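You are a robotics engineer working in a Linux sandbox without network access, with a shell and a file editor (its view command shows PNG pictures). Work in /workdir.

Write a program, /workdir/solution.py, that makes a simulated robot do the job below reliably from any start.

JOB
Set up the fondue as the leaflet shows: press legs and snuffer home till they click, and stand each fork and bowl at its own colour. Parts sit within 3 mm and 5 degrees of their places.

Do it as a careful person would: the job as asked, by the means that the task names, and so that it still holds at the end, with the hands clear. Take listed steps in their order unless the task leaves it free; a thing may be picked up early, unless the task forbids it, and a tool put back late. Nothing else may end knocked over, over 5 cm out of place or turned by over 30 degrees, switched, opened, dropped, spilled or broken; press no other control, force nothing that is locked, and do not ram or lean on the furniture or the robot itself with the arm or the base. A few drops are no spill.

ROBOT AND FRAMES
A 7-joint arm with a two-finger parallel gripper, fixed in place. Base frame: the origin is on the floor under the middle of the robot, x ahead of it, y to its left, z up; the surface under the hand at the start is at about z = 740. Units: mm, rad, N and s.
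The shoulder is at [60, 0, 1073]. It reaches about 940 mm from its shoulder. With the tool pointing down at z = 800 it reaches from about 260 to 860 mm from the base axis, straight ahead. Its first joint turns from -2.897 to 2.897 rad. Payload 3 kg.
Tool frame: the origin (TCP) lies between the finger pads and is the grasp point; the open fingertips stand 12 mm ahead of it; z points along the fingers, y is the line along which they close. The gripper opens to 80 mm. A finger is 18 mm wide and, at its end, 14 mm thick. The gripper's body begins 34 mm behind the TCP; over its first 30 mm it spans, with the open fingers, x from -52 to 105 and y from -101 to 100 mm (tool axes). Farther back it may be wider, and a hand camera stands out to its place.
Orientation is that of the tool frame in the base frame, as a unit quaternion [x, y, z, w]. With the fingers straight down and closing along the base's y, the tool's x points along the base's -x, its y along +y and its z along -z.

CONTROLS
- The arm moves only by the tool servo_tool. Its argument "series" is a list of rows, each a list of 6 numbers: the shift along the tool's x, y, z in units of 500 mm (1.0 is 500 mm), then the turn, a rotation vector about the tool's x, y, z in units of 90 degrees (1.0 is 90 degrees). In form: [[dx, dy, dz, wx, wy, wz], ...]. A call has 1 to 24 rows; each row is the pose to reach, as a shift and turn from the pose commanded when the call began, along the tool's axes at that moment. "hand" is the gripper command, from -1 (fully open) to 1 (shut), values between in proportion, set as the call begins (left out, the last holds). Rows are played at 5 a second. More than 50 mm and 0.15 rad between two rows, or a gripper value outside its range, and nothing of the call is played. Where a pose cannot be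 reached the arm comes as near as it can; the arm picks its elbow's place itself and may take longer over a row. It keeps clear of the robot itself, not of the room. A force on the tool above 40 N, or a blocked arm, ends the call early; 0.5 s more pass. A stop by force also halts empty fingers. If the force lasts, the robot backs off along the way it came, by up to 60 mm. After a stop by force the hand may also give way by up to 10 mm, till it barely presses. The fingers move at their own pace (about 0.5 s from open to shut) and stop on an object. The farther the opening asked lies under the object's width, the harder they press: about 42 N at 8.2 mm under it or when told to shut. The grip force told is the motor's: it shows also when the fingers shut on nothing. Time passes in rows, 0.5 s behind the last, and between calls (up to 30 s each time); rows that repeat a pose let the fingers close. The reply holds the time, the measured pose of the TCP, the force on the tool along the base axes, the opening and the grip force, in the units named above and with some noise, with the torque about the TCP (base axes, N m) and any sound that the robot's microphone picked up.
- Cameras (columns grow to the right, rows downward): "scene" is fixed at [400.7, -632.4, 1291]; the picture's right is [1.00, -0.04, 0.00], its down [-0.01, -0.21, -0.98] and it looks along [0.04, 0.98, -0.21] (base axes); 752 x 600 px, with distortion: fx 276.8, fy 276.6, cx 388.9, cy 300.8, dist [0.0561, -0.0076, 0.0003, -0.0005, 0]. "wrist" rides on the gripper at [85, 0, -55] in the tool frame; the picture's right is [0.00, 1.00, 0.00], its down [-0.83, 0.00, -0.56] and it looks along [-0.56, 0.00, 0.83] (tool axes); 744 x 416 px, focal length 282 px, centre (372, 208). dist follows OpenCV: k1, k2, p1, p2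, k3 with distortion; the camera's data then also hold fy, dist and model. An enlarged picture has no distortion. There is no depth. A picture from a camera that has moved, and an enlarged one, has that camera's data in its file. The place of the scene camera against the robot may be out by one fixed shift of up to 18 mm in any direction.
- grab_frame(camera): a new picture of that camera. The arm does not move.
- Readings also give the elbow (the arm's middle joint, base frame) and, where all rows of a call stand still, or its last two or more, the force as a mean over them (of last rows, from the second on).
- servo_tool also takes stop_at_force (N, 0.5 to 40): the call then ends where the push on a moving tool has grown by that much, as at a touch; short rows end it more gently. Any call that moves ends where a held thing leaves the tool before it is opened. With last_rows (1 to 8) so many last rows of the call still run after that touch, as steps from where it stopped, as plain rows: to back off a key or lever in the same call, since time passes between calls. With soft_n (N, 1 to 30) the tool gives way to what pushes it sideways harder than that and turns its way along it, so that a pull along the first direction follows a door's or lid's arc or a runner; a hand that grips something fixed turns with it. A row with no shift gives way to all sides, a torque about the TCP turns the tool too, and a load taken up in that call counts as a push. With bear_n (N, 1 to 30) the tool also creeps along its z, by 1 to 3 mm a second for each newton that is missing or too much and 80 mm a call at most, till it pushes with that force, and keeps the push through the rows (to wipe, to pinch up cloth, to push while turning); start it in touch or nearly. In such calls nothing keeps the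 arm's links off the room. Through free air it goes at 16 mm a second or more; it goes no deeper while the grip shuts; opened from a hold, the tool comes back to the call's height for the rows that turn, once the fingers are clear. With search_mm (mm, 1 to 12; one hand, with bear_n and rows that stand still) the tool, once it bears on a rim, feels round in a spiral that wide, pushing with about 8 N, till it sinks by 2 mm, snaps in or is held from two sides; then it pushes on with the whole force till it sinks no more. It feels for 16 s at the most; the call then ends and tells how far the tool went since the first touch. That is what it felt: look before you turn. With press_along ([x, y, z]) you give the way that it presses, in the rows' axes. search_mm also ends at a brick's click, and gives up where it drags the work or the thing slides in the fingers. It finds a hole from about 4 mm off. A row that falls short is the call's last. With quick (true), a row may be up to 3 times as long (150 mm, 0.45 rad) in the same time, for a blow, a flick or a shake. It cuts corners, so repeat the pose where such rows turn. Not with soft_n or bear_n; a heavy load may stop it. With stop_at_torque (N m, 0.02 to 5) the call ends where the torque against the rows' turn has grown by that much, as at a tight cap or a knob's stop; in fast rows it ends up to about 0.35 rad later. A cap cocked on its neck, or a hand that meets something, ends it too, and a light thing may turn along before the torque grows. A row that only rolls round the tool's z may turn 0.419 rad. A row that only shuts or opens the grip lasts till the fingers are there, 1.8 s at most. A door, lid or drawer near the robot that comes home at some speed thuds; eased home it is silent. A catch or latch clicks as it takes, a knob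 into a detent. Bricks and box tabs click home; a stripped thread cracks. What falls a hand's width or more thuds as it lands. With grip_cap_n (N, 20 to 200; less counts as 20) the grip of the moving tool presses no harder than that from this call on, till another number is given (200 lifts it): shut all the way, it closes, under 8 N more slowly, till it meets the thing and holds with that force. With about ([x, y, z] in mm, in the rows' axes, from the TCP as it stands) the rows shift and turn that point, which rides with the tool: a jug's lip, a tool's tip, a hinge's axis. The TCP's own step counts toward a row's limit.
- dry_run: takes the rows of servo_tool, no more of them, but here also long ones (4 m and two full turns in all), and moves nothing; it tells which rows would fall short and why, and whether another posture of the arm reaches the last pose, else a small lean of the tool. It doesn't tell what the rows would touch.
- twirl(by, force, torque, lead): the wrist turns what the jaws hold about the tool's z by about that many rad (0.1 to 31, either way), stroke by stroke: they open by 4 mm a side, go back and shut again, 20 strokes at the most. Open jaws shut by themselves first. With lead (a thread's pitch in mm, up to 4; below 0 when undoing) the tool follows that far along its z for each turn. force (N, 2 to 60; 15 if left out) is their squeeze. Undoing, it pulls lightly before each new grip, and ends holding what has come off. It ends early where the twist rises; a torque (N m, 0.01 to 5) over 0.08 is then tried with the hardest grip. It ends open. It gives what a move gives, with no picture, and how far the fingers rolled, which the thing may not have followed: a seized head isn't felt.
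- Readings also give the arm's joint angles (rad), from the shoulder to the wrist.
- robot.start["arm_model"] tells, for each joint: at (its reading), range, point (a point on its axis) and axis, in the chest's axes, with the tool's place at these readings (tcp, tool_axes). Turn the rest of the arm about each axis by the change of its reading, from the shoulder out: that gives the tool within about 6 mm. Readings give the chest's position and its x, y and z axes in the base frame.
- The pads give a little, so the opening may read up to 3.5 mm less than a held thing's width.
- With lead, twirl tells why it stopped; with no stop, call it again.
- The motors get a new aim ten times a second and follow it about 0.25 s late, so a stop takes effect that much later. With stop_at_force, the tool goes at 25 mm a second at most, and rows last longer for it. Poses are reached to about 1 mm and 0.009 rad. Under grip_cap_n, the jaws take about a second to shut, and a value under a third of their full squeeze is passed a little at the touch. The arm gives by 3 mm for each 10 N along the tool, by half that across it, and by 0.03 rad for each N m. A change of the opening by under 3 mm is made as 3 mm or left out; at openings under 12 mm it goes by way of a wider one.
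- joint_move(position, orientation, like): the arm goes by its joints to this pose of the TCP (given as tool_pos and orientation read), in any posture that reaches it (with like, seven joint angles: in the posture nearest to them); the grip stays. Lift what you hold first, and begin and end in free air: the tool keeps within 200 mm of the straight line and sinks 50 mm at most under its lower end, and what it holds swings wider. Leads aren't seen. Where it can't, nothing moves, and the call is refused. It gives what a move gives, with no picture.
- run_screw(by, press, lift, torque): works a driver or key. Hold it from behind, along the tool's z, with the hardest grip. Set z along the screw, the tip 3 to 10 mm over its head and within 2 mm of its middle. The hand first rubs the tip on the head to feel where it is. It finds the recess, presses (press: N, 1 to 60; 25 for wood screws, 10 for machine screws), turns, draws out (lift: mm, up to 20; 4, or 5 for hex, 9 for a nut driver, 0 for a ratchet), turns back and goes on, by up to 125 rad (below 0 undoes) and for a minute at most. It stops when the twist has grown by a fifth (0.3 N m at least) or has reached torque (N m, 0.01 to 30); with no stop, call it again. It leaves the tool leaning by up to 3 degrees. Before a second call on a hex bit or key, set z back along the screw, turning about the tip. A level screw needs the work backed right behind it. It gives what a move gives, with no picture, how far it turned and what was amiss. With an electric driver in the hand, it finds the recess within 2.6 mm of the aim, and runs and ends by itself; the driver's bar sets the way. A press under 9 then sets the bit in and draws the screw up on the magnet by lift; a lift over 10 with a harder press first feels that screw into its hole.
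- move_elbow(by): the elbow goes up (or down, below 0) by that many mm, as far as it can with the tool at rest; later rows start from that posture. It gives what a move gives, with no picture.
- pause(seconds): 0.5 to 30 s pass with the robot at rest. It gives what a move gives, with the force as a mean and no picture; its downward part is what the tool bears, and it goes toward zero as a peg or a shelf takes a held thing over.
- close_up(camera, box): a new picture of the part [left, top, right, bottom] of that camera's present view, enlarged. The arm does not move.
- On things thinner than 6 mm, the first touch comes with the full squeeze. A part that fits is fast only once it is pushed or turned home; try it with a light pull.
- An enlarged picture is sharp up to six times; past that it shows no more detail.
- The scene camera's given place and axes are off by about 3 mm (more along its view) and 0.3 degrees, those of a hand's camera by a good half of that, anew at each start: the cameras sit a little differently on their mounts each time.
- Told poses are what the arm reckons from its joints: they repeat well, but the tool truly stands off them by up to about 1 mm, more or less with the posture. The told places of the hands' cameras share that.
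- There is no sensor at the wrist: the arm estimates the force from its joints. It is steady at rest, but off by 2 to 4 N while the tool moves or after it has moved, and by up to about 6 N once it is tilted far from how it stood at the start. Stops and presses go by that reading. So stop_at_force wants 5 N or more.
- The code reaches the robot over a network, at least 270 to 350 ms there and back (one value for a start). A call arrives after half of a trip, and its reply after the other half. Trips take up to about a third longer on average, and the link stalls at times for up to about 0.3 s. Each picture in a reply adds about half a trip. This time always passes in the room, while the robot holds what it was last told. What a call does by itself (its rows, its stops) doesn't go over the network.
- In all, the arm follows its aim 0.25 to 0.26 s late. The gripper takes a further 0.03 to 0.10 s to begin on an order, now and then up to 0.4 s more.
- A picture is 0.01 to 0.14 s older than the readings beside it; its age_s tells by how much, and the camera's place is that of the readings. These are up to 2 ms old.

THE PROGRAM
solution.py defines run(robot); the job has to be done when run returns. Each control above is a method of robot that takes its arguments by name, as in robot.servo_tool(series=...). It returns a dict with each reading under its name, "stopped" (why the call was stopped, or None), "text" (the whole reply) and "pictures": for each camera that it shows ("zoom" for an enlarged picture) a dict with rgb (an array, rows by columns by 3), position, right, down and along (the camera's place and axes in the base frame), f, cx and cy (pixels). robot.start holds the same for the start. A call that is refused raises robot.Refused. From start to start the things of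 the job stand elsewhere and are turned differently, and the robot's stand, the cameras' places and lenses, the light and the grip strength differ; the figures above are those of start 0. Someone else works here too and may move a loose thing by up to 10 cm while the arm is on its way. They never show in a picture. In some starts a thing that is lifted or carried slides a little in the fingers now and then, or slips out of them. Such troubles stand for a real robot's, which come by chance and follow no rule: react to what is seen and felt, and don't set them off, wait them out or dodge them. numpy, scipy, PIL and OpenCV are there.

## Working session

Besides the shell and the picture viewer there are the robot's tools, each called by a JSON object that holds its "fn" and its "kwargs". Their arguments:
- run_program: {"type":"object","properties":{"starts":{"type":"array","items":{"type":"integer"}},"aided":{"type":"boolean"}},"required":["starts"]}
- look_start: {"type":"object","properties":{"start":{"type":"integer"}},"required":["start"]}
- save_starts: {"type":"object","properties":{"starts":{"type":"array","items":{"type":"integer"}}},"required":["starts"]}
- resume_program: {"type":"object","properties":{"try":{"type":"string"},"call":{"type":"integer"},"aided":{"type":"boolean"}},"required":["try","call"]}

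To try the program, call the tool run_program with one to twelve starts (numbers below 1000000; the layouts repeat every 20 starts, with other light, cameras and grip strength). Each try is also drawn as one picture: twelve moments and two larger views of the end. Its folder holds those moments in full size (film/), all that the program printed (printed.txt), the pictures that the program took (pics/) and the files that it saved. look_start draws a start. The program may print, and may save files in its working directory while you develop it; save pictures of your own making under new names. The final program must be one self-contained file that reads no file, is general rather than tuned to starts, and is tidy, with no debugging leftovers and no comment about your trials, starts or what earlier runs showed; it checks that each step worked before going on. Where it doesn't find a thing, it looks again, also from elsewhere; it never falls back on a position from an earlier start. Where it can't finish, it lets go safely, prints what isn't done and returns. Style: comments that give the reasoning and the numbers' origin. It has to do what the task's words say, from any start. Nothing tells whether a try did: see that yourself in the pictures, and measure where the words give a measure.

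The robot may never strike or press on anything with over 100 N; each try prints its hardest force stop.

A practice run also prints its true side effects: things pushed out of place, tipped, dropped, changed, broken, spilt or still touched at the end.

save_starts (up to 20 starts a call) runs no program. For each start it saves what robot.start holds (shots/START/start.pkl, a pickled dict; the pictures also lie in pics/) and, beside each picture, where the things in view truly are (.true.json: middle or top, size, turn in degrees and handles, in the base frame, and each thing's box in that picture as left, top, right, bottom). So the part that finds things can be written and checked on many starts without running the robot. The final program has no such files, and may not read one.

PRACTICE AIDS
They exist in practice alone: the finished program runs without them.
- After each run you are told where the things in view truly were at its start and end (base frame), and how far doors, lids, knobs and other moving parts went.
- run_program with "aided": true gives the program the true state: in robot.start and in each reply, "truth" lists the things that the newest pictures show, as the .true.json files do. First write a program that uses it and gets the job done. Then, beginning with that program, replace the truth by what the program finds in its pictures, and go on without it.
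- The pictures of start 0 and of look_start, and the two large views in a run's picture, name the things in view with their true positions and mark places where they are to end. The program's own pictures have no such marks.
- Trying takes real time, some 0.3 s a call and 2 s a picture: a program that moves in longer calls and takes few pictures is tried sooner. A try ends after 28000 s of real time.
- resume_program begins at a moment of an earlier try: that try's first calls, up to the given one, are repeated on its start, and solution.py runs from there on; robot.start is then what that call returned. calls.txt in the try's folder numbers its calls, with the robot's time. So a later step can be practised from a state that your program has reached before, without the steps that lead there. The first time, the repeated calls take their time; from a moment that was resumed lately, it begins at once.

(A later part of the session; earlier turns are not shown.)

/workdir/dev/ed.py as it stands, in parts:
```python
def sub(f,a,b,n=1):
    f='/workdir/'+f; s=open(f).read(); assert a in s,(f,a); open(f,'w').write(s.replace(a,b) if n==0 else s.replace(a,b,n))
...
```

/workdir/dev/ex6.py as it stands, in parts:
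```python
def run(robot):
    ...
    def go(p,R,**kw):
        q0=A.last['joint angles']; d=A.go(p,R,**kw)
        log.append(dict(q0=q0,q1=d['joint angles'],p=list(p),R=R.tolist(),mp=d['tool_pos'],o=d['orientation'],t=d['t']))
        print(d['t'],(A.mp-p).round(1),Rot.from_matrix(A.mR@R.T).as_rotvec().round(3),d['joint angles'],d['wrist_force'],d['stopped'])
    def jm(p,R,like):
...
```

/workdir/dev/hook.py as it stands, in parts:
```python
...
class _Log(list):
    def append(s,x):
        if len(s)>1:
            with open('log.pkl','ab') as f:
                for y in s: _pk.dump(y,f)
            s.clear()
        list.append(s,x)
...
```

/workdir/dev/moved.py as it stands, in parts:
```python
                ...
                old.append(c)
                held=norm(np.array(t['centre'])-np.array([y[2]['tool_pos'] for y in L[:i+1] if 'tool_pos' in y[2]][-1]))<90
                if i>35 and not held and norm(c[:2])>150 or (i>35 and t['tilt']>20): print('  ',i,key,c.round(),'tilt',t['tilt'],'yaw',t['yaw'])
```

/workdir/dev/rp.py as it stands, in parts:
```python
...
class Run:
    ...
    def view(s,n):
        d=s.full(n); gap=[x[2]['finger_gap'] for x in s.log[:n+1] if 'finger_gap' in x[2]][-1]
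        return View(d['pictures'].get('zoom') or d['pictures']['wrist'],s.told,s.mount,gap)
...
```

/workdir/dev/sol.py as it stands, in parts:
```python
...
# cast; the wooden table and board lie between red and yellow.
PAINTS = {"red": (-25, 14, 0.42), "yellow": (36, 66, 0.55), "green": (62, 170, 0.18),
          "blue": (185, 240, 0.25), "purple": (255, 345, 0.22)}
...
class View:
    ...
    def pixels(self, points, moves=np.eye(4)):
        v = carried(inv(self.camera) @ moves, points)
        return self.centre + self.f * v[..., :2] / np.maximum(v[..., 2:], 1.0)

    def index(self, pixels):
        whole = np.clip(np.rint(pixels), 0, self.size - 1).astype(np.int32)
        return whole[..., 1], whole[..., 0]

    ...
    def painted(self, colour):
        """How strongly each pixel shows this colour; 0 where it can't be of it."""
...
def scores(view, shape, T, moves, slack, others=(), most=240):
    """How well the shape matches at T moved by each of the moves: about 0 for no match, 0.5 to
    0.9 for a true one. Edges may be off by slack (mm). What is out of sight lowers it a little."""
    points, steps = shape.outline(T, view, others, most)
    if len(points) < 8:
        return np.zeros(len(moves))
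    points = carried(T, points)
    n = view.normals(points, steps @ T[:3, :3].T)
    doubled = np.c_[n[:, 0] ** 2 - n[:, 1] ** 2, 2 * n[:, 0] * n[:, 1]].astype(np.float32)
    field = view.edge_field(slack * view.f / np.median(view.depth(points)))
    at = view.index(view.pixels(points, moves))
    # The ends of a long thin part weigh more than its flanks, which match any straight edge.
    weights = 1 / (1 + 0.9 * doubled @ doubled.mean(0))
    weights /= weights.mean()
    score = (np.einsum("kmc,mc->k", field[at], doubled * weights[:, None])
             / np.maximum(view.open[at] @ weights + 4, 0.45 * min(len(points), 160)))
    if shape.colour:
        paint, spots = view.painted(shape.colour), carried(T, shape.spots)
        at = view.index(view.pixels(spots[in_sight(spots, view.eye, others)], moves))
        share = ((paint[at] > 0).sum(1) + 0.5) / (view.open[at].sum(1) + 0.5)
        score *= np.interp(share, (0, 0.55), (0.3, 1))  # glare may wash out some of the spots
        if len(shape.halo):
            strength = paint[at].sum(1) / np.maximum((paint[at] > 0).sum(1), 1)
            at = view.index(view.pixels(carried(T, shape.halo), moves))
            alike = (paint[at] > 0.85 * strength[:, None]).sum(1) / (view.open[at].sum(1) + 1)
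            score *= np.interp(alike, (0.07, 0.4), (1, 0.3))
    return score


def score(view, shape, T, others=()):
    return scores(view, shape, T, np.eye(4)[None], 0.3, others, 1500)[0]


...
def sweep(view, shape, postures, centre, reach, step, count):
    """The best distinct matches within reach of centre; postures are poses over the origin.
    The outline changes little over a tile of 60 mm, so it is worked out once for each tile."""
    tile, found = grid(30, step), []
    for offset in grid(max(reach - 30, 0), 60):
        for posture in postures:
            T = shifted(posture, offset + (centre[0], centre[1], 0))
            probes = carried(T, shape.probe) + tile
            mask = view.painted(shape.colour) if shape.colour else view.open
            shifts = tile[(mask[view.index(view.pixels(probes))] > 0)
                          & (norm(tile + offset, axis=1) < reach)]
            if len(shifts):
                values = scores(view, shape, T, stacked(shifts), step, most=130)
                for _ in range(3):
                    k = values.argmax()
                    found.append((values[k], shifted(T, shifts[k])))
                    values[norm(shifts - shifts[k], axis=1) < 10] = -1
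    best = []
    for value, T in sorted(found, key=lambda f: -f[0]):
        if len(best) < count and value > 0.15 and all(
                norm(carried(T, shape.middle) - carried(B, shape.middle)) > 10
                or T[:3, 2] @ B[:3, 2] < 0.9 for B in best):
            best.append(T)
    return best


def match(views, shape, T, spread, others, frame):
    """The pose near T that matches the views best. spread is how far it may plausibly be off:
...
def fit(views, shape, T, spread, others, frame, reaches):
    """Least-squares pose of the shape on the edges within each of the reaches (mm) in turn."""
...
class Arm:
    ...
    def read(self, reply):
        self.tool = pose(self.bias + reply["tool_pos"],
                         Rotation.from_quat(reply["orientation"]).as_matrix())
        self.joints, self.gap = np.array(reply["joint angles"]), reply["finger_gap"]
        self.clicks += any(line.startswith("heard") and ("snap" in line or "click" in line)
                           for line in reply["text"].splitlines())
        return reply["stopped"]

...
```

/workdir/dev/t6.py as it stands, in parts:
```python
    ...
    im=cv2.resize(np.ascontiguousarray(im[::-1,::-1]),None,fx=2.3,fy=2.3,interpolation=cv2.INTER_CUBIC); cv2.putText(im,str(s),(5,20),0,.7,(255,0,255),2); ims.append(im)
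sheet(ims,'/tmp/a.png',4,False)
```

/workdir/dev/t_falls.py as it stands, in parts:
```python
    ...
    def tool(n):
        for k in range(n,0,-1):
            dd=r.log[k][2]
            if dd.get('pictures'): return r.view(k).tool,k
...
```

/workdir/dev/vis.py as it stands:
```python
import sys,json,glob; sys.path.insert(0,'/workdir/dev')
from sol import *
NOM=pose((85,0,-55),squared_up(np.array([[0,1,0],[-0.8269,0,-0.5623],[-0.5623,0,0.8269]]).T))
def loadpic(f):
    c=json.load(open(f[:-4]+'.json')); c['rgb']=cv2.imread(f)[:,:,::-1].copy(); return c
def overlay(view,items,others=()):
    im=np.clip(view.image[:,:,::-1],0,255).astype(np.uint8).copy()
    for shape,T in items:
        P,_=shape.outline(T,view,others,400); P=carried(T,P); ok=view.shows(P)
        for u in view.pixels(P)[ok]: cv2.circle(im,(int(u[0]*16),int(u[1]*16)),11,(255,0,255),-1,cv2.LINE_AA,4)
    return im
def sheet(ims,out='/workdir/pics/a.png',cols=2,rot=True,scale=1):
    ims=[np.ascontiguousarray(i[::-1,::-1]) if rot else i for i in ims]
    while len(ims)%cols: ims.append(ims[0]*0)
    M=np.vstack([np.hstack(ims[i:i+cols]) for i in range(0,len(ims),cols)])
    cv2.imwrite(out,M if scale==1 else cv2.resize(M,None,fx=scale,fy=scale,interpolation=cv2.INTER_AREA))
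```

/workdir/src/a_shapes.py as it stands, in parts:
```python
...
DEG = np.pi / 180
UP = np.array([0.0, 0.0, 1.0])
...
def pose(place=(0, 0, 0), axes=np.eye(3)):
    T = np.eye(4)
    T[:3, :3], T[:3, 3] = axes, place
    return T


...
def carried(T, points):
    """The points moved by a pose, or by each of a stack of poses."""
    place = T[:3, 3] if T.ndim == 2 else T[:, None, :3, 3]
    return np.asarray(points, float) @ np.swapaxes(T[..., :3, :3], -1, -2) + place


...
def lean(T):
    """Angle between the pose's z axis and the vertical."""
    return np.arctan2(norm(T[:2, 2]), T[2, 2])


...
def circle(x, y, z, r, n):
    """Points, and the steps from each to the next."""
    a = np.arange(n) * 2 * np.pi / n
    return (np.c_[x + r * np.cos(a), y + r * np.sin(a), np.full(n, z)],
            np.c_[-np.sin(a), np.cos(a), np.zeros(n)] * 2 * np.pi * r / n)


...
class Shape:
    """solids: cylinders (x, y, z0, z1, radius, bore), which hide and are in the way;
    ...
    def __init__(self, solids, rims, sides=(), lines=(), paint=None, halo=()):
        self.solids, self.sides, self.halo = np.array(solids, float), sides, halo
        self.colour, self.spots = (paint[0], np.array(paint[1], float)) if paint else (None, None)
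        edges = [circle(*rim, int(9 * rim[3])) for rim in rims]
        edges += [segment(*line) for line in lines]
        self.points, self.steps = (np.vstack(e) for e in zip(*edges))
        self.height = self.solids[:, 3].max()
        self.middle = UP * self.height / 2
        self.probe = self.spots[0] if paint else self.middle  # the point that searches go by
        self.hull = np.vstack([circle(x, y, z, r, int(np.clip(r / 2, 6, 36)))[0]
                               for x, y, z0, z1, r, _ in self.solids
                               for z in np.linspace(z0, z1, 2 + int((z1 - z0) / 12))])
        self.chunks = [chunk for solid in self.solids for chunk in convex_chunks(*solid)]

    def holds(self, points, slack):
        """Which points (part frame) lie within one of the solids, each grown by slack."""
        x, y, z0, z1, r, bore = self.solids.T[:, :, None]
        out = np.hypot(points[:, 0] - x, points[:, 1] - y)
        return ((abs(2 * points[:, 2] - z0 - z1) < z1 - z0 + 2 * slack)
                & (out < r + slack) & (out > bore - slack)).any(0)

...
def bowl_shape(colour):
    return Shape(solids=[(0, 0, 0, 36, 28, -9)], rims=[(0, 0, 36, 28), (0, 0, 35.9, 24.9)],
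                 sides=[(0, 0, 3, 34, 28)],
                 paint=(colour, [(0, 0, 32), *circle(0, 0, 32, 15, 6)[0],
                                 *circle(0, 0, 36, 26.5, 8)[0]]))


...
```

```bash
cd /workdir; dev/x <<'E'
import cv2,numpy as np,glob
a=[cv2.imread('/workdir/runs/028_start%d/ov%03d.jpg'%x) for x in ((13,16),(13,22),(34,22),(31,1226),(31,1231),(31,1239))]
cv2.imwrite('/tmp/a.png',np.vstack([np.hstack(a[i:i+2]) for i in range(0,6,2)]))
from rp import *
for s,n in ((13,16),(13,22),(34,22)):
    r=Run('/workdir/runs/028_start%d'%s); v=r.view(n)
    for t in r.log[n][2]['truth']:
        if 'bowl' in t['name'] and carried(r.iB,t['centre'])[1]>40:
            T=pose(np.array(t['centre'])-18*UP); sh=r.P[14].shape; print(carried(r.iB,t['centre']))
            at=v.index(v.pixels(carried(T,sh.spots))); hsv=cv2.cvtColor(v.image/255,cv2.COLOR_RGB2HSV); print(hsv[at].T.round(2))
r=Run('/workdir/runs/028_start31')
for n in (1226,1231,1236,1239):
    v=r.view(n)
    for t in r.log[n][2]['truth']:
        if 'bowl' in t['name'] and norm(np.array(t['centre'])-v.tool[:3,3])<40: print(n,carried(inv(v.tool),t['centre']),carried(r.iB,t['centre']),t['tilt'])
print([(i,r.log[i][2].get('wrist_force'),r.log[i][2].get('tool_pos')) for i in (1234,1237,1245)])
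E
```

```text
[-212.61   68.54   21.9 ]
[[52.26 53.39 53.22 52.85 43.97 52.49 53.21 76.3  61.56 75.41 82.07 59.43 72.67 86.49 87.25]
 [ 0.33  0.34  0.35  0.34  0.18  0.32  0.34  0.45  0.36  0.41  0.4   0.21  0.28  0.41  0.43]
 [ 0.72  0.71  0.7   0.69  0.82  0.71  0.71  0.41  0.56  0.5   0.42  0.4   0.34  0.38  0.42]]
[-212.61   68.54   21.9 ]
[[52.61 53.45 53.68 52.05 52.   53.4  53.66 95.43 71.61 76.34 95.19 93.28 64.14 80.92 95.99]
 [ 0.35  0.35  0.35  0.36  0.33  0.34  0.35  0.51  0.5   0.45  0.51  0.44  0.21  0.31  0.51]
 [ 0.7   0.68  0.68  0.68  0.69  0.68  0.68  0.42  0.34  0.45  0.42  0.41  0.34  0.33  0.43]]
[-224.17   91.23   21.9 ]
[[52.71 53.3  53.9  52.77 52.24 53.23 52.81 75.47 63.17 80.32 74.47 70.47 65.47 83.08 86.69]
 [ 0.32  0.34  0.34  0.33  0.33  0.32  0.33  0.27  0.24  0.42  0.41  0.37  0.38  0.45  0.37]
 [ 0.8   0.78  0.77  0.78  0.8   0.8   0.78  0.54  0.54  0.49  0.57  0.64  0.62  0.52  0.54]]
1226 [-0.44  0.84  9.72] [-205.99   66.08   23.  ] 0
1231 [-0.64 -0.23 10.02] [ 70.51 -80.24  57.  ] 0
1236 [-1.07 -1.12 10.59] [ 69.81 -83.78  55.  ] 1
1239 [-0.78 -1.15 10.47] [ 69.81 -83.78  55.  ] 1
[(1234, [2.2, 3.3, -0.6], [489.3, 247.9, 791.9]), (1237, [2.6, 3.0, 0.1], [489.3, 248.3, 791.6]), (1245, [2.6, 2.8, -0.1], [489.6, 248.6, 790.9])]
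```

View /tmp/a.png

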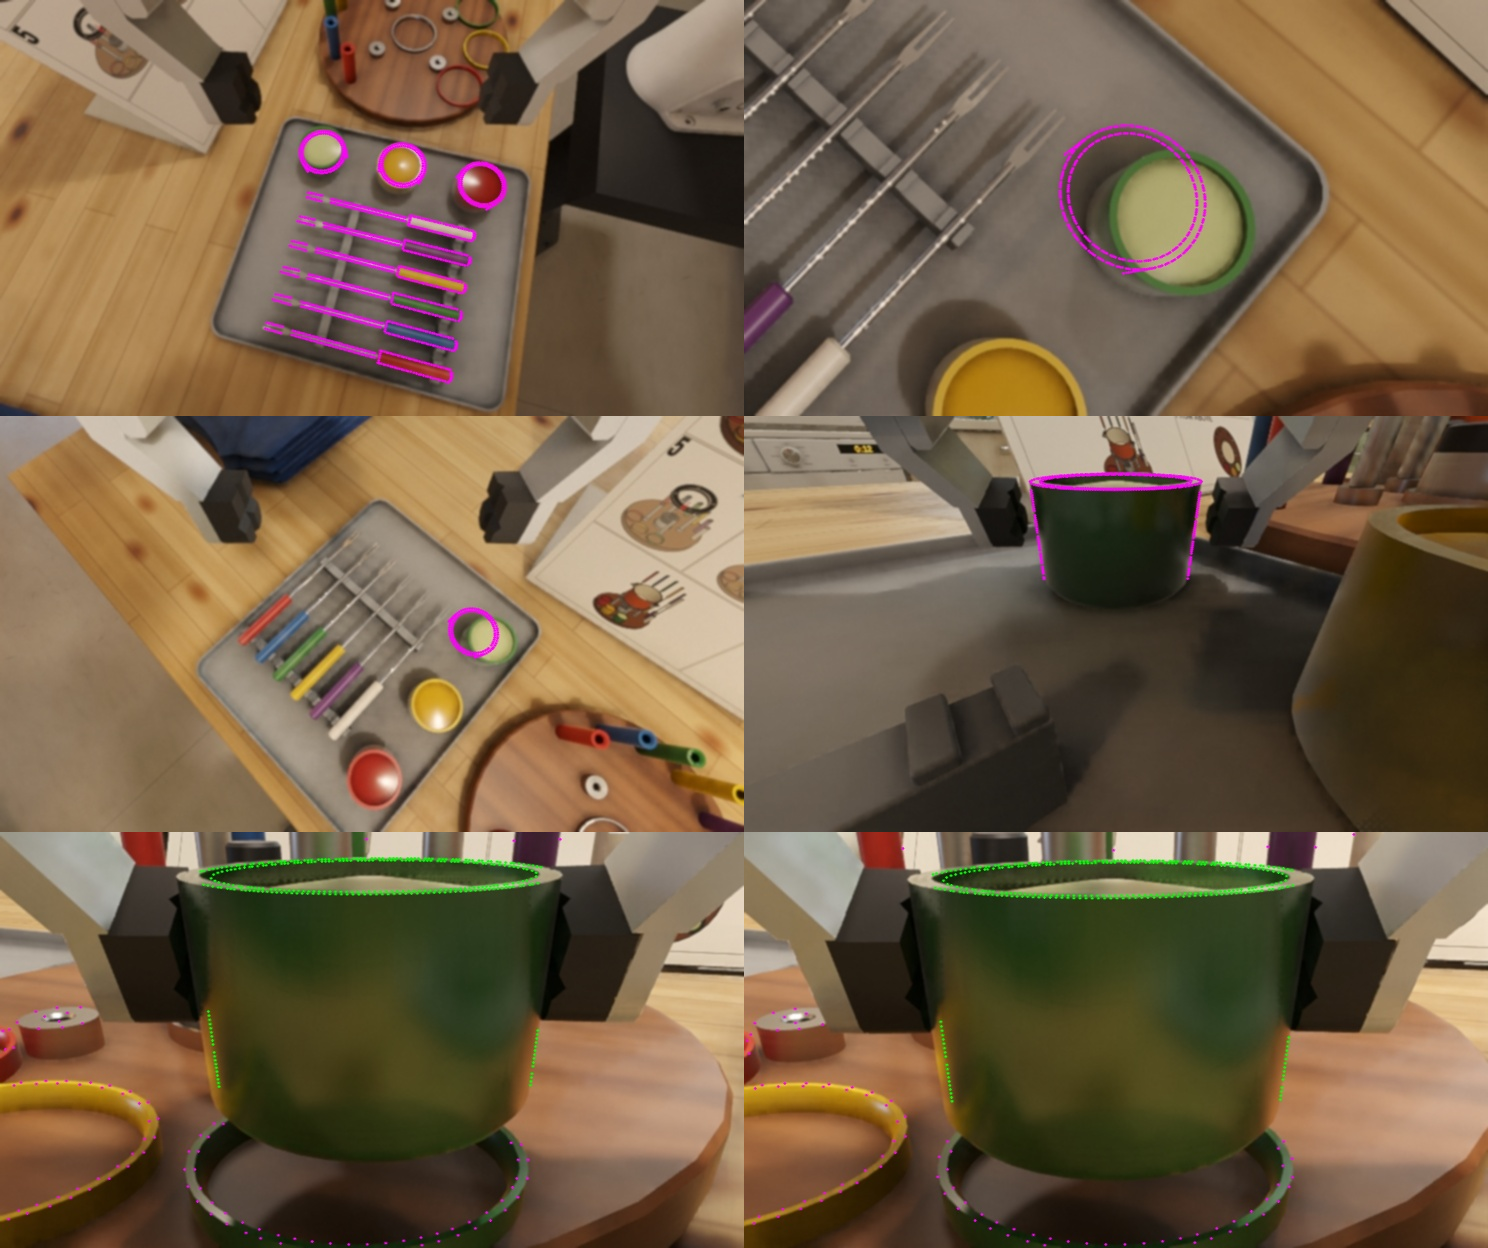

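```bash
cd /workdir; dev/x <<'E'
from rp import *
r=Run('/workdir/runs/027_start28')
for n in range(138,158):
    x=r.log[n][2]
    if 'pictures' in x and x['pictures']:
        v=r.view(n)
        for t in x['truth']:
            if 'leg' in t['name'] and norm(np.array(t['centre'])-v.tool[:3,3])<60: print(n,carried(inv(v.tool),t['centre']),t['tilt'],'tool lean',lean(v.tool)/DEG)
    else: print(n,r.log[n][0],x.get('finger_gap'),x.get('tool_pos'))
E
for p in "36 322 green.fork" "36 205 pot" "24 1046 green.bowl" "20 168 ring"; do set -- $p; echo "== $p"; awk -v n=$2 'BEGIN{f=0} $0 ~ "^\\["n" .*MISHAP" {f=1} f{print} f&&/took/{exit}' runs/028_start$1/printed.txt | grep -v jump | cut -c1-190 | tail -n +3; done; ls runs/027_start28/ov14*
```

```text
138 servo_tool 28.2 [866.5, 137.0, 835.6]
139 servo_tool 28.2 [866.4, 137.1, 809.8]
141 servo_tool 28.2 [867.1, 137.2, 810.6]
142 servo_tool 13.1 [866.9, 137.2, 810.3]
143 servo_tool 5.8 [866.8, 137.2, 871.0]
144 servo_tool 5.8 [502.8, 299.3, 870.2]
145 servo_tool 5.8 [503.5, 299.8, 855.9]
146 servo_tool 5.8 [502.7, 299.7, 863.5]
148 servo_tool 5.8 [496.4, 299.9, 855.7]
150 servo_tool 5.8 [485.7, 300.6, 864.1]
152 servo_tool 5.8 [494.2, 299.1, 873.5]
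154 servo_tool 5.8 [496.3, 299.6, 872.8]
155 servo_tool 5.8 [496.1, 299.8, 872.8]
156 servo_tool 5.8 [497.6, 300.5, 872.5]
157 servo_tool 5.8 [497.4, 299.6, 873.6]
== 36 322 green.fork
[328 917s]    cand green fork v328 7.7s (-378.8 79.1 15.4 lean 85.7 yaw 3) 0.66 | (-379.0 79.2 17.6 lean 86.6 yaw 3) 0.64 | (-377.6 78.0 -2.5 lean 86.8 yaw 1) 0.55
[329 923s]    cand green fork v329 3.2s (-367.7 -261.2 27.8 lean 90.5 yaw -178) 0.72 | (-378.8 79.5 17.5 lean 87.3 yaw 2) 0.69 | (-367.9 -261.2 31.9 lean 91.6 yaw -178) 0.69
[332 931s]    see green fork v332 (-366.9 -260.1 21.7 lean 89.6 yaw -178) score 0.38 moved [ 1.3  0.1 -6.1]
[335 939s]    cand green fork v335 4.2s (-382.2 78.4 4.8 lean 81.5 yaw 3) 0.66 | (-379.3 79.2 8.4 lean 83.4 yaw 2) 0.63 | (-382.0 79.1 6.7 lean 82.8 yaw 4) 0.56
[336 945s]    cand green fork v336 3.3s (-378.2 80.4 26.6 lean 90.3 yaw 2) 0.71 | (-377.8 73.9 30.0 lean 98.2 yaw 1) 0.51 | (-324.5 -238.5 64.7 lean 108.4 yaw -165) 0.33
[339 954s]    see green fork v339 (-379.3 79.8 17.0 lean 88.2 yaw 2) score 0.72 moved [-1.2  0.4 -9.6]
[339 956s] PLAN green fork (-379.3 79.8 17.0 lean 88.2 yaw 2) 2.5s cost 9.83 grip 1.46 pick (-373.1 -93.7 30.8 lean 153.8 yaw -88) end (-30.9 114.7 261.2 lean 118.0 yaw 8) n 2
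[342 964s]    see green fork v342 (-379.4 79.3 21.9 lean 89.7 yaw 2) score 0.65 moved [-0.4 -0.3  4.9]
[346 970s]    see green fork v346 (-379.4 79.5 22.7 lean 90.0 yaw 2) score 0.47 moved [0.1 0.2 0.8]
[347 972s]   took gap 10.6 held [0.1 0.  0.5]
== 36 205 pot
[212 611s]    cand pot v212 7.9s (260.4 56.6 4.1 lean 0.1 yaw -0) 0.89 | (260.4 56.6 4.1 lean 0.2 yaw -0) 0.89 | (260.4 56.7 4.1 lean 0.2 yaw -0) 0.89
[217 625s]    see pot v217 (260.7 56.4 3.8 lean 0.1 yaw -0) score 0.86 moved [ 0.1 -0.4 -0.3]
[217 626s] PLAN pot (260.7 56.4 3.8 lean 0.1 yaw -0) 0.9s cost 0.94 grip 0.00 pick (260.2 -7.5 71.8 lean 177.0 yaw -0) end (-0.0 -63.2 200.0 lean 177.0 yaw -0) n 2
[220 631s]    see pot v220 (260.5 56.3 3.8 lean 0.3 yaw -0) score 0.89 moved [-0.3  0.1 -0. ]
[223 638s]    see pot v223 (260.8 56.2 3.9 lean 0.2 yaw -0) score 0.87 moved [ 0.1 -0.3  0.1]
[224 639s]   took gap 2.9 held [0.2 0.  0.3]
== 24 1046 green.bowl
[1052 3301s]    cand green bowl v1052 1.4s (-219.1 63.0 1.8 lean 6.0 yaw -3) 0.83 | (-219.4 61.9 3.7 lean 7.1 yaw -1) 0.83 | (-219.1 64.7 -0.0 lean 4.7 yaw -2) 0.82
[1057 3312s]    see green bowl v1057 (-215.9 64.2 1.9 lean 4.4 yaw -2) score 0.74 moved [ 3.1 -1.4  0.1]
[1057 3315s] PLAN green bowl (-215.9 64.2 1.9 lean 4.4 yaw -2) 3.6s cost 4.53 grip 0.50 pick (-220.3 64.4 30.9 lean 150.0 yaw -150) end (70.9 -84.0 146.9 lean 150.0 yaw -45) n 2
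[1062 3327s]    see green bowl v1062 (-216.4 66.6 3.6 lean 0.3 yaw 1) score 0.78 moved [1.4 2.  1.7]
[1066 3334s]    see green bowl v1066 (-216.5 66.7 4.5 lean 1.3 yaw 12) score 0.60 moved [-0.1  0.2  0.9]
[1068 3338s]   took gap 55.3 held [-0.7  0.  -0.9]
== 20 168 ring
[174 505s]    cand ring v174 3.4s (259.6 -77.4 11.8 lean 0.3 yaw 1) 0.74 | (259.6 -77.4 11.8 lean 0.3 yaw 1) 0.74 | (259.6 -77.4 11.8 lean 0.3 yaw 45) 0.62
[177 512s]    see ring v177 (259.7 -78.0 11.8 lean 0.1 yaw 1) score 0.72 moved [-0.3 -0.5 -0. ]
[177 516s] PLAN ring (259.7 -78.0 11.8 lean 0.1 yaw 1) 3.9s cost 1.56 grip 0.00 pick (260.4 -139.9 21.9 lean 179.9 yaw 1) end (62.0 0.0 131.0 lean 180.0 yaw 90) n 17
[180 521s]    see ring v180 (260.1 -77.6 12.0 lean 0.1 yaw 1) score 0.71 moved [ 0.5 -0.   0.2]
[182 526s]     servo_tool STOP stopped in row 9: the force on the tool changed by as much as was asked; th [] z 766.1 gap 34.3
[184 528s]    see ring v184 (260.1 -77.8 12.3 lean 0.2 yaw 1) score 0.66 moved [-0.2 -0.1  0.3]
[185 530s]   took gap 22.1 held [0.2 0.  5.1]
runs/027_start28/ov140.jpg
runs/027_start28/ov147.jpg
runs/027_start28/ov149.jpg
```

```bash
cd /workdir; grep -h "put off" runs/02[678]*/printed.txt -B0 | wc -l; for f in runs/02[78]*/printed.txt; do awk '/PLAN /{name=$4" "$5} /STOP/{st=1} /aligned/{st=0} /put off/{print name, st, $0}' $f; done | python3 -c "
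import sys,re,numpy as np
d={}
for l in sys.stdin:
    n=l.split()[0] if l.split()[1] not in('fork','bowl') else l.split()[1]
    d.setdefault(n,[]).append([float(re.search(r' ([01]) \[',l)[1]),float(l.strip().rstrip(']').split()[-1])])
for k,v in d.items(): v=np.array(v); print(k,len(v),'touch',v[:,0].mean().round(2),np.sort(v[:,1])[[0,1,2,len(v)//2,-2,-1]])
"
dev/x <<'E'
from rp import *
import re
out=[]
for s in (31,20):
  r=Run('/workdir/runs/028_start%d'%s)
  for l in [l for l in open(r.dir+'/printed.txt') if re.search('held (red|green) bowl',l)][-1:]+[l for l in open(r.dir+'/printed.txt') if re.search('see (red) bowl v\d+ \(-2',l)][-1:]:
    n=int(re.search(r' v(\d+)',l)[1]); x=[float(t) for t in re.search(r'\((\S+) (\S+) (\S+) lean',l).groups()]
    v=r.view(n); T=r.B@pose(x); sh=bowl_shape('red'); sh.colour=None
    T=fit([v],sh,T,(2,2,2,.01,.01,.01),(),T,(1,.5)); im=np.clip(v.image[:,:,::-1]*1.3,0,255).astype(np.uint8).copy()
    for (z,rr,c) in ((36,28,(0,255,0)),(0,28,(255,0,255)),(0,26,(255,255,0)),(0,24,(0,255,255))):
        for u in v.pixels(carried(T,circle(0,0,z,rr,60)[0])): cv2.circle(im,(int(u[0]*16),int(u[1]*16)),12,c,-1,cv2.LINE_AA,4)
    out.append(im[::-1,::-1])
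cv2.imwrite('/tmp/a.png',np.vstack([np.hstack(out[:2]),np.hstack(out[2:])]))
E
```

```text
375
burner 12 touch 1.0 [-0.7 -0.6 -0.4 -0.1  0.2  0.3]
snuffer 12 touch 1.0 [-1.  -0.8 -0.6 -0.3 -0.1  0.1]
leg 44 touch 1.0 [-1.7 -0.3 -0.2  0.3  0.8  0.8]
ring 8 touch 1.0 [-0.3 -0.2  0.   0.3  0.5  0.5]
pot 8 touch 1.0 [-0.5 -0.5 -0.4  0.2  0.7  0.8]
fork 72 touch 0.99 [-6.6 -1.4 -1.3 -0.4  0.2  0.2]
bowl 32 touch 1.0 [-0.3 -0.3 -0.3  0.7  1.9  2. ]/workdir/dev/_tmp8570.py:6: SyntaxWarning: invalid escape sequence '\d'
  for l in [l for l in open(r.dir+'/printed.txt') if re.search('held (red|green) bowl',l)][-1:]+[l for l in open(r.dir+'/printed.txt') if re.search('see (red) bowl v\d+ \(-2',l)][-1:]:
```

View /tmp/a.png

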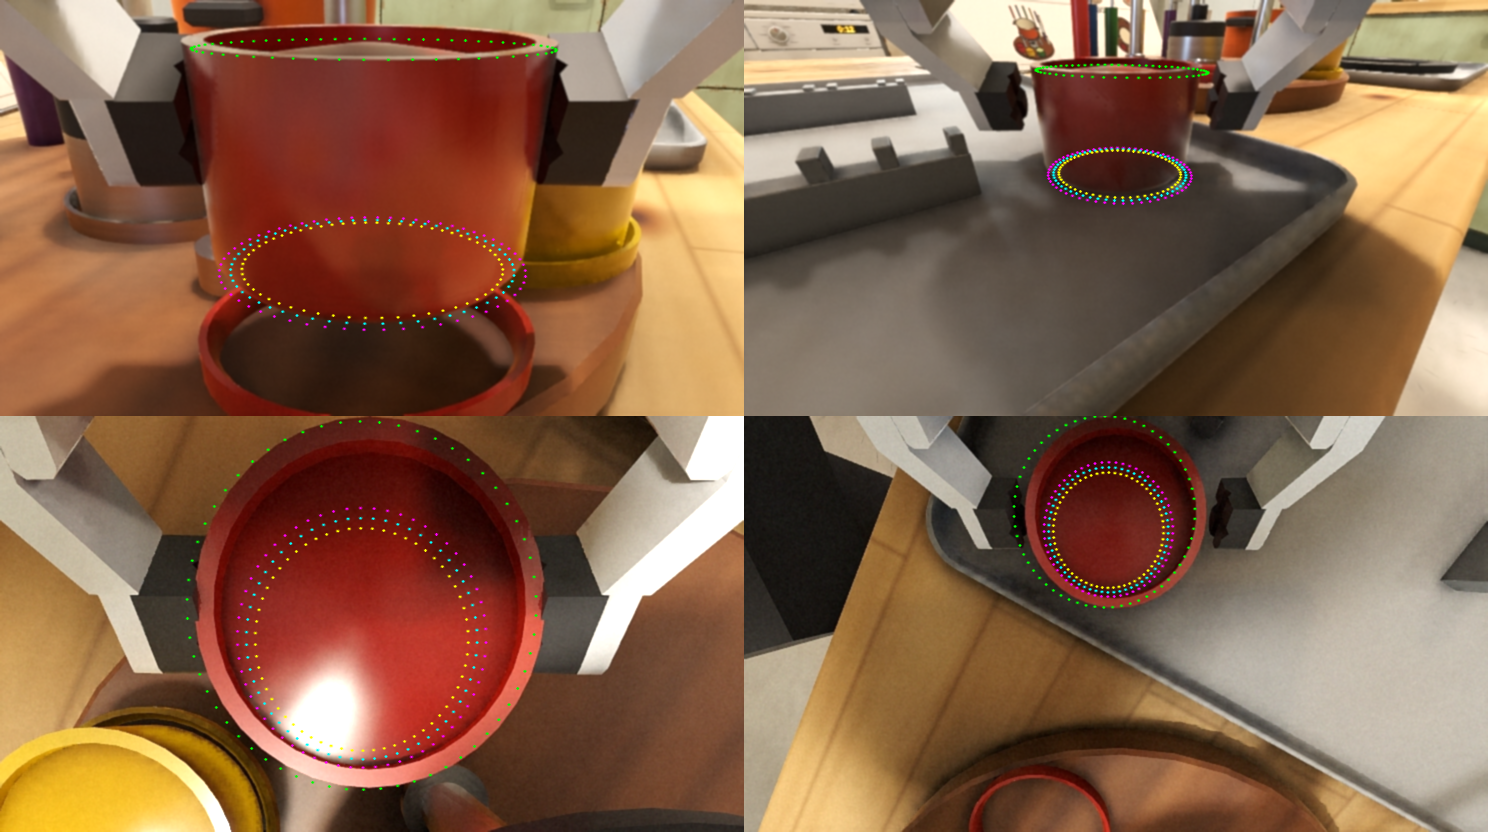

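```bash
cd /workdir; dev/x <<'E'
from rp import *
import re
cases=[]
for d in sorted(glob.glob('/workdir/runs/028_*')):
  ls=[l for l in open(d+'/printed.txt') if re.search(r'held (red|green|yellow) bowl',l)]
  if not ls: continue
  r=Run(d)
  for l in ls[:5]:
    n=int(re.search(r' v(\d+)',l)[1]); v=r.view(n)
    t=min((t for t in r.log[n][2]['truth'] if 'bowl' in t['name']),key=lambda t:norm(np.array(t['centre'])-v.tool[:3,3]))
    if v.eye[2]-t['centre'][2]<45: v.cache={}; cases.append((d[-2:],n,v,pose(np.array(t['centre'])-18*UP)))
print(len(cases))
for z,rr in ((None,0),(0,25),(0,26),(0,27),(0.8,27.4),(0,28)):
    sh=Shape(solids=[(0,0,0,36,28,-9)] if z is None else [(0,0,1.5,36,28,-9)],rims=[(0,0,36,28),(0,0,35.9,24.9)]+([(0,0,z,rr)] if z is not None else []),sides=[(0,0,3,34,28)])
    res=[]
    for s,n,v,T in cases:
        a=match([v],sh,T,(1,.6,1,.01,.015,.01),(),v.tool); b=match([v],sh,T,(3,.6,5,.03,.08,.04),(),v.tool)
        res.append([score(v,sh,a),score(v,sh,b),*(v.tool[:3,:3].T@(a-T)[:3,3])[[0,2]],norm((a-b)[:3,3])])
    res=np.array(res); print(z,rr,res.mean(0),res.std(0),'max wide gain',(res[:,1]-res[:,0]).max().round(2),'max dist',res[:,4].max().round(1))
E
```

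```text
25
None 0 [ 0.83  0.83 -1.24  0.69  0.79] [0.06 0.05 0.94 0.55 1.21] max wide gain 0.14 max dist 3.6
0 25 [ 0.74  0.74 -0.38  0.26  0.84] [0.08 0.07 1.4  0.64 1.24] max wide gain 0.18 max dist 4.8
0 26 [ 0.79  0.78 -0.71  0.45  0.2 ] [0.07 0.09 0.68 0.65 0.48] max wide gain 0.03 max dist 1.9
0 27 [ 0.76  0.76 -1.68  0.86  0.28] [0.06 0.06 0.69 0.7  0.58] max wide gain 0.11 max dist 2.8
0.8 27.4 [ 0.72  0.73 -0.96  0.5   0.51] [0.06 0.05 0.67 0.71 0.77] max wide gain 0.09 max dist 3.2
0 28 [ 0.72  0.68 -2.73  1.39  0.31] [0.05 0.11 0.6  0.83 0.36] max wide gain 0.07 max dist 1.6
```

```bash
cd /workdir; cp -r src /tmp/src_v028; cat dev/ed.py; dev/x <<'E'
from ed import *
sub(A,'''        self.colour, self.spots = (paint[0], np.array(paint[1], float)) if paint else (None, None)
''','''        self.colour, self.spots = (paint[0], np.array(paint[1], float)) if paint else (None, None)
        self.pale = 0.85  # what a match counts without its paint, which glare or shade may hide
''')
sub(A,'''    def holds(self, points, slack):''','''    def sought(self):
        """The shape for a search, in which only its paint tells it from others."""
        shape = copy(self)
        shape.pale = 0.3
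        return shape

    def holds(self, points, slack):''')
sub(A,'''    return Shape(solids=[(0, 0, 0, 36, 28, -9)], rims=[(0, 0, 36, 28), (0, 0, 35.9, 24.9)],
                 sides=[(0, 0, 3, 34, 28)],
''','''    return Shape(solids=[(0, 0, 1.5, 36, 28, -9)], sides=[(0, 0, 3, 34, 28)],
                 rims=[(0, 0, 36, 28), (0, 0, 35.9, 24.9), (0, 0, 0, 26)],
''')
sub(A,"*circle(0, 0, 36, 26.5, 8)[0]]))","*circle(0, 0, 36, 26.5, 12)[0]]))")
sub(B,'''        score *= np.interp(share, (0, 0.55), (0.3, 1))  # glare may wash out some of the spots
''','''        score *= np.interp(share, (0, 0.5), (shape.pale, 1))
''')
sub(B,'''            probes = carried(T, shape.probe) + tile
            mask = view.painted(shape.colour) if shape.colour else view.open
            shifts = tile[(mask[view.index(view.pixels(probes))] > 0)
                          & (norm(tile + offset, axis=1) < reach)]
''','''            mask, spots = ((view.painted(shape.colour), shape.spots) if shape.colour
                           else (view.open, [shape.probe]))
            shown = mask[view.index(view.pixels(carried(T, spots) + tile[:, None]))] > 0
            shifts = tile[(shown.mean(1) > 0.25) & (norm(tile + offset, axis=1) < reach)]
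''')
sub(B,'"green": (62, 170, 0.18)','"green": (57, 170, 0.18)')
sub(B,'"yellow": (36, 66, 0.55)','"yellow": (34, 66, 0.55)')
E
```

```text
def sub(f,a,b,n=1):
    f='/workdir/'+f; s=open(f).read(); assert a in s,(f,a); open(f,'w').write(s.replace(a,b) if n==0 else s.replace(a,b,n))
def between(f,a,b,new):
    f='/workdir/'+f; s=open(f).read(); i=s.index(a); j=s.index(b,i+1) if b else len(s); open(f,'w').write(s[:i]+new+s[j:])
A,B,C,D,E,F=['src/%s.py'%n for n in ('a_shapes','b_vision','c_planning','d_arm','e_scene','f_job')]; H='dev/hook.py'
```

```bash
cd /workdir; dev/x <<'E'
from ed import *
sub(B,'"yellow": (34, 66, 0.55)','"yellow": (36, 66, 0.55)')
sub(A,'self.pale = 0.85','self.pale = 0.75')
import re,glob,numpy as np
d={}
for f in glob.glob('/workdir/runs/02[78]*/printed.txt'):
    L=open(f).read().split('\n')
    for a,b in zip(L,L[1:]):
        m=re.search(r'held (.*) v\d+',a); k=re.search(r'see (.*) v\d+.*score (\S+)',b)
        if m and k: d.setdefault((m[1].split()[-1] if 'leg' not in m[1] else 'leg',k[1]),[]).append(float(k[2]))
        elif k and k[1]=='board': d.setdefault('other',[]).append(float(k[2]))
for k,v in d.items(): print(k,len(v),np.sort(v)[:6],np.median(v))
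E
```

```text
other 2276 [0.07 0.14 0.16 0.18 0.18 0.22] 0.83
('burner', 'board') 13 [0.85 0.85 0.86 0.89 0.9  0.9 ] 0.9
('snuffer', 'burner') 13 [0.78 0.81 0.81 0.82 0.82 0.83] 0.84
('leg', 'board') 52 [0.83 0.84 0.85 0.86 0.86 0.86] 0.89
('fork', 'board') 99 [0.42 0.51 0.55 0.7  0.73 0.73] 0.85
('bowl', 'board') 47 [0.28 0.31 0.43 0.58 0.64 0.66] 0.76
('ring', 'board') 9 [0.83 0.84 0.84 0.85 0.87 0.87] 0.87
('pot', 'ring') 8 [0.63 0.64 0.64 0.65 0.74 0.8 ] 0.6950000000000001
```

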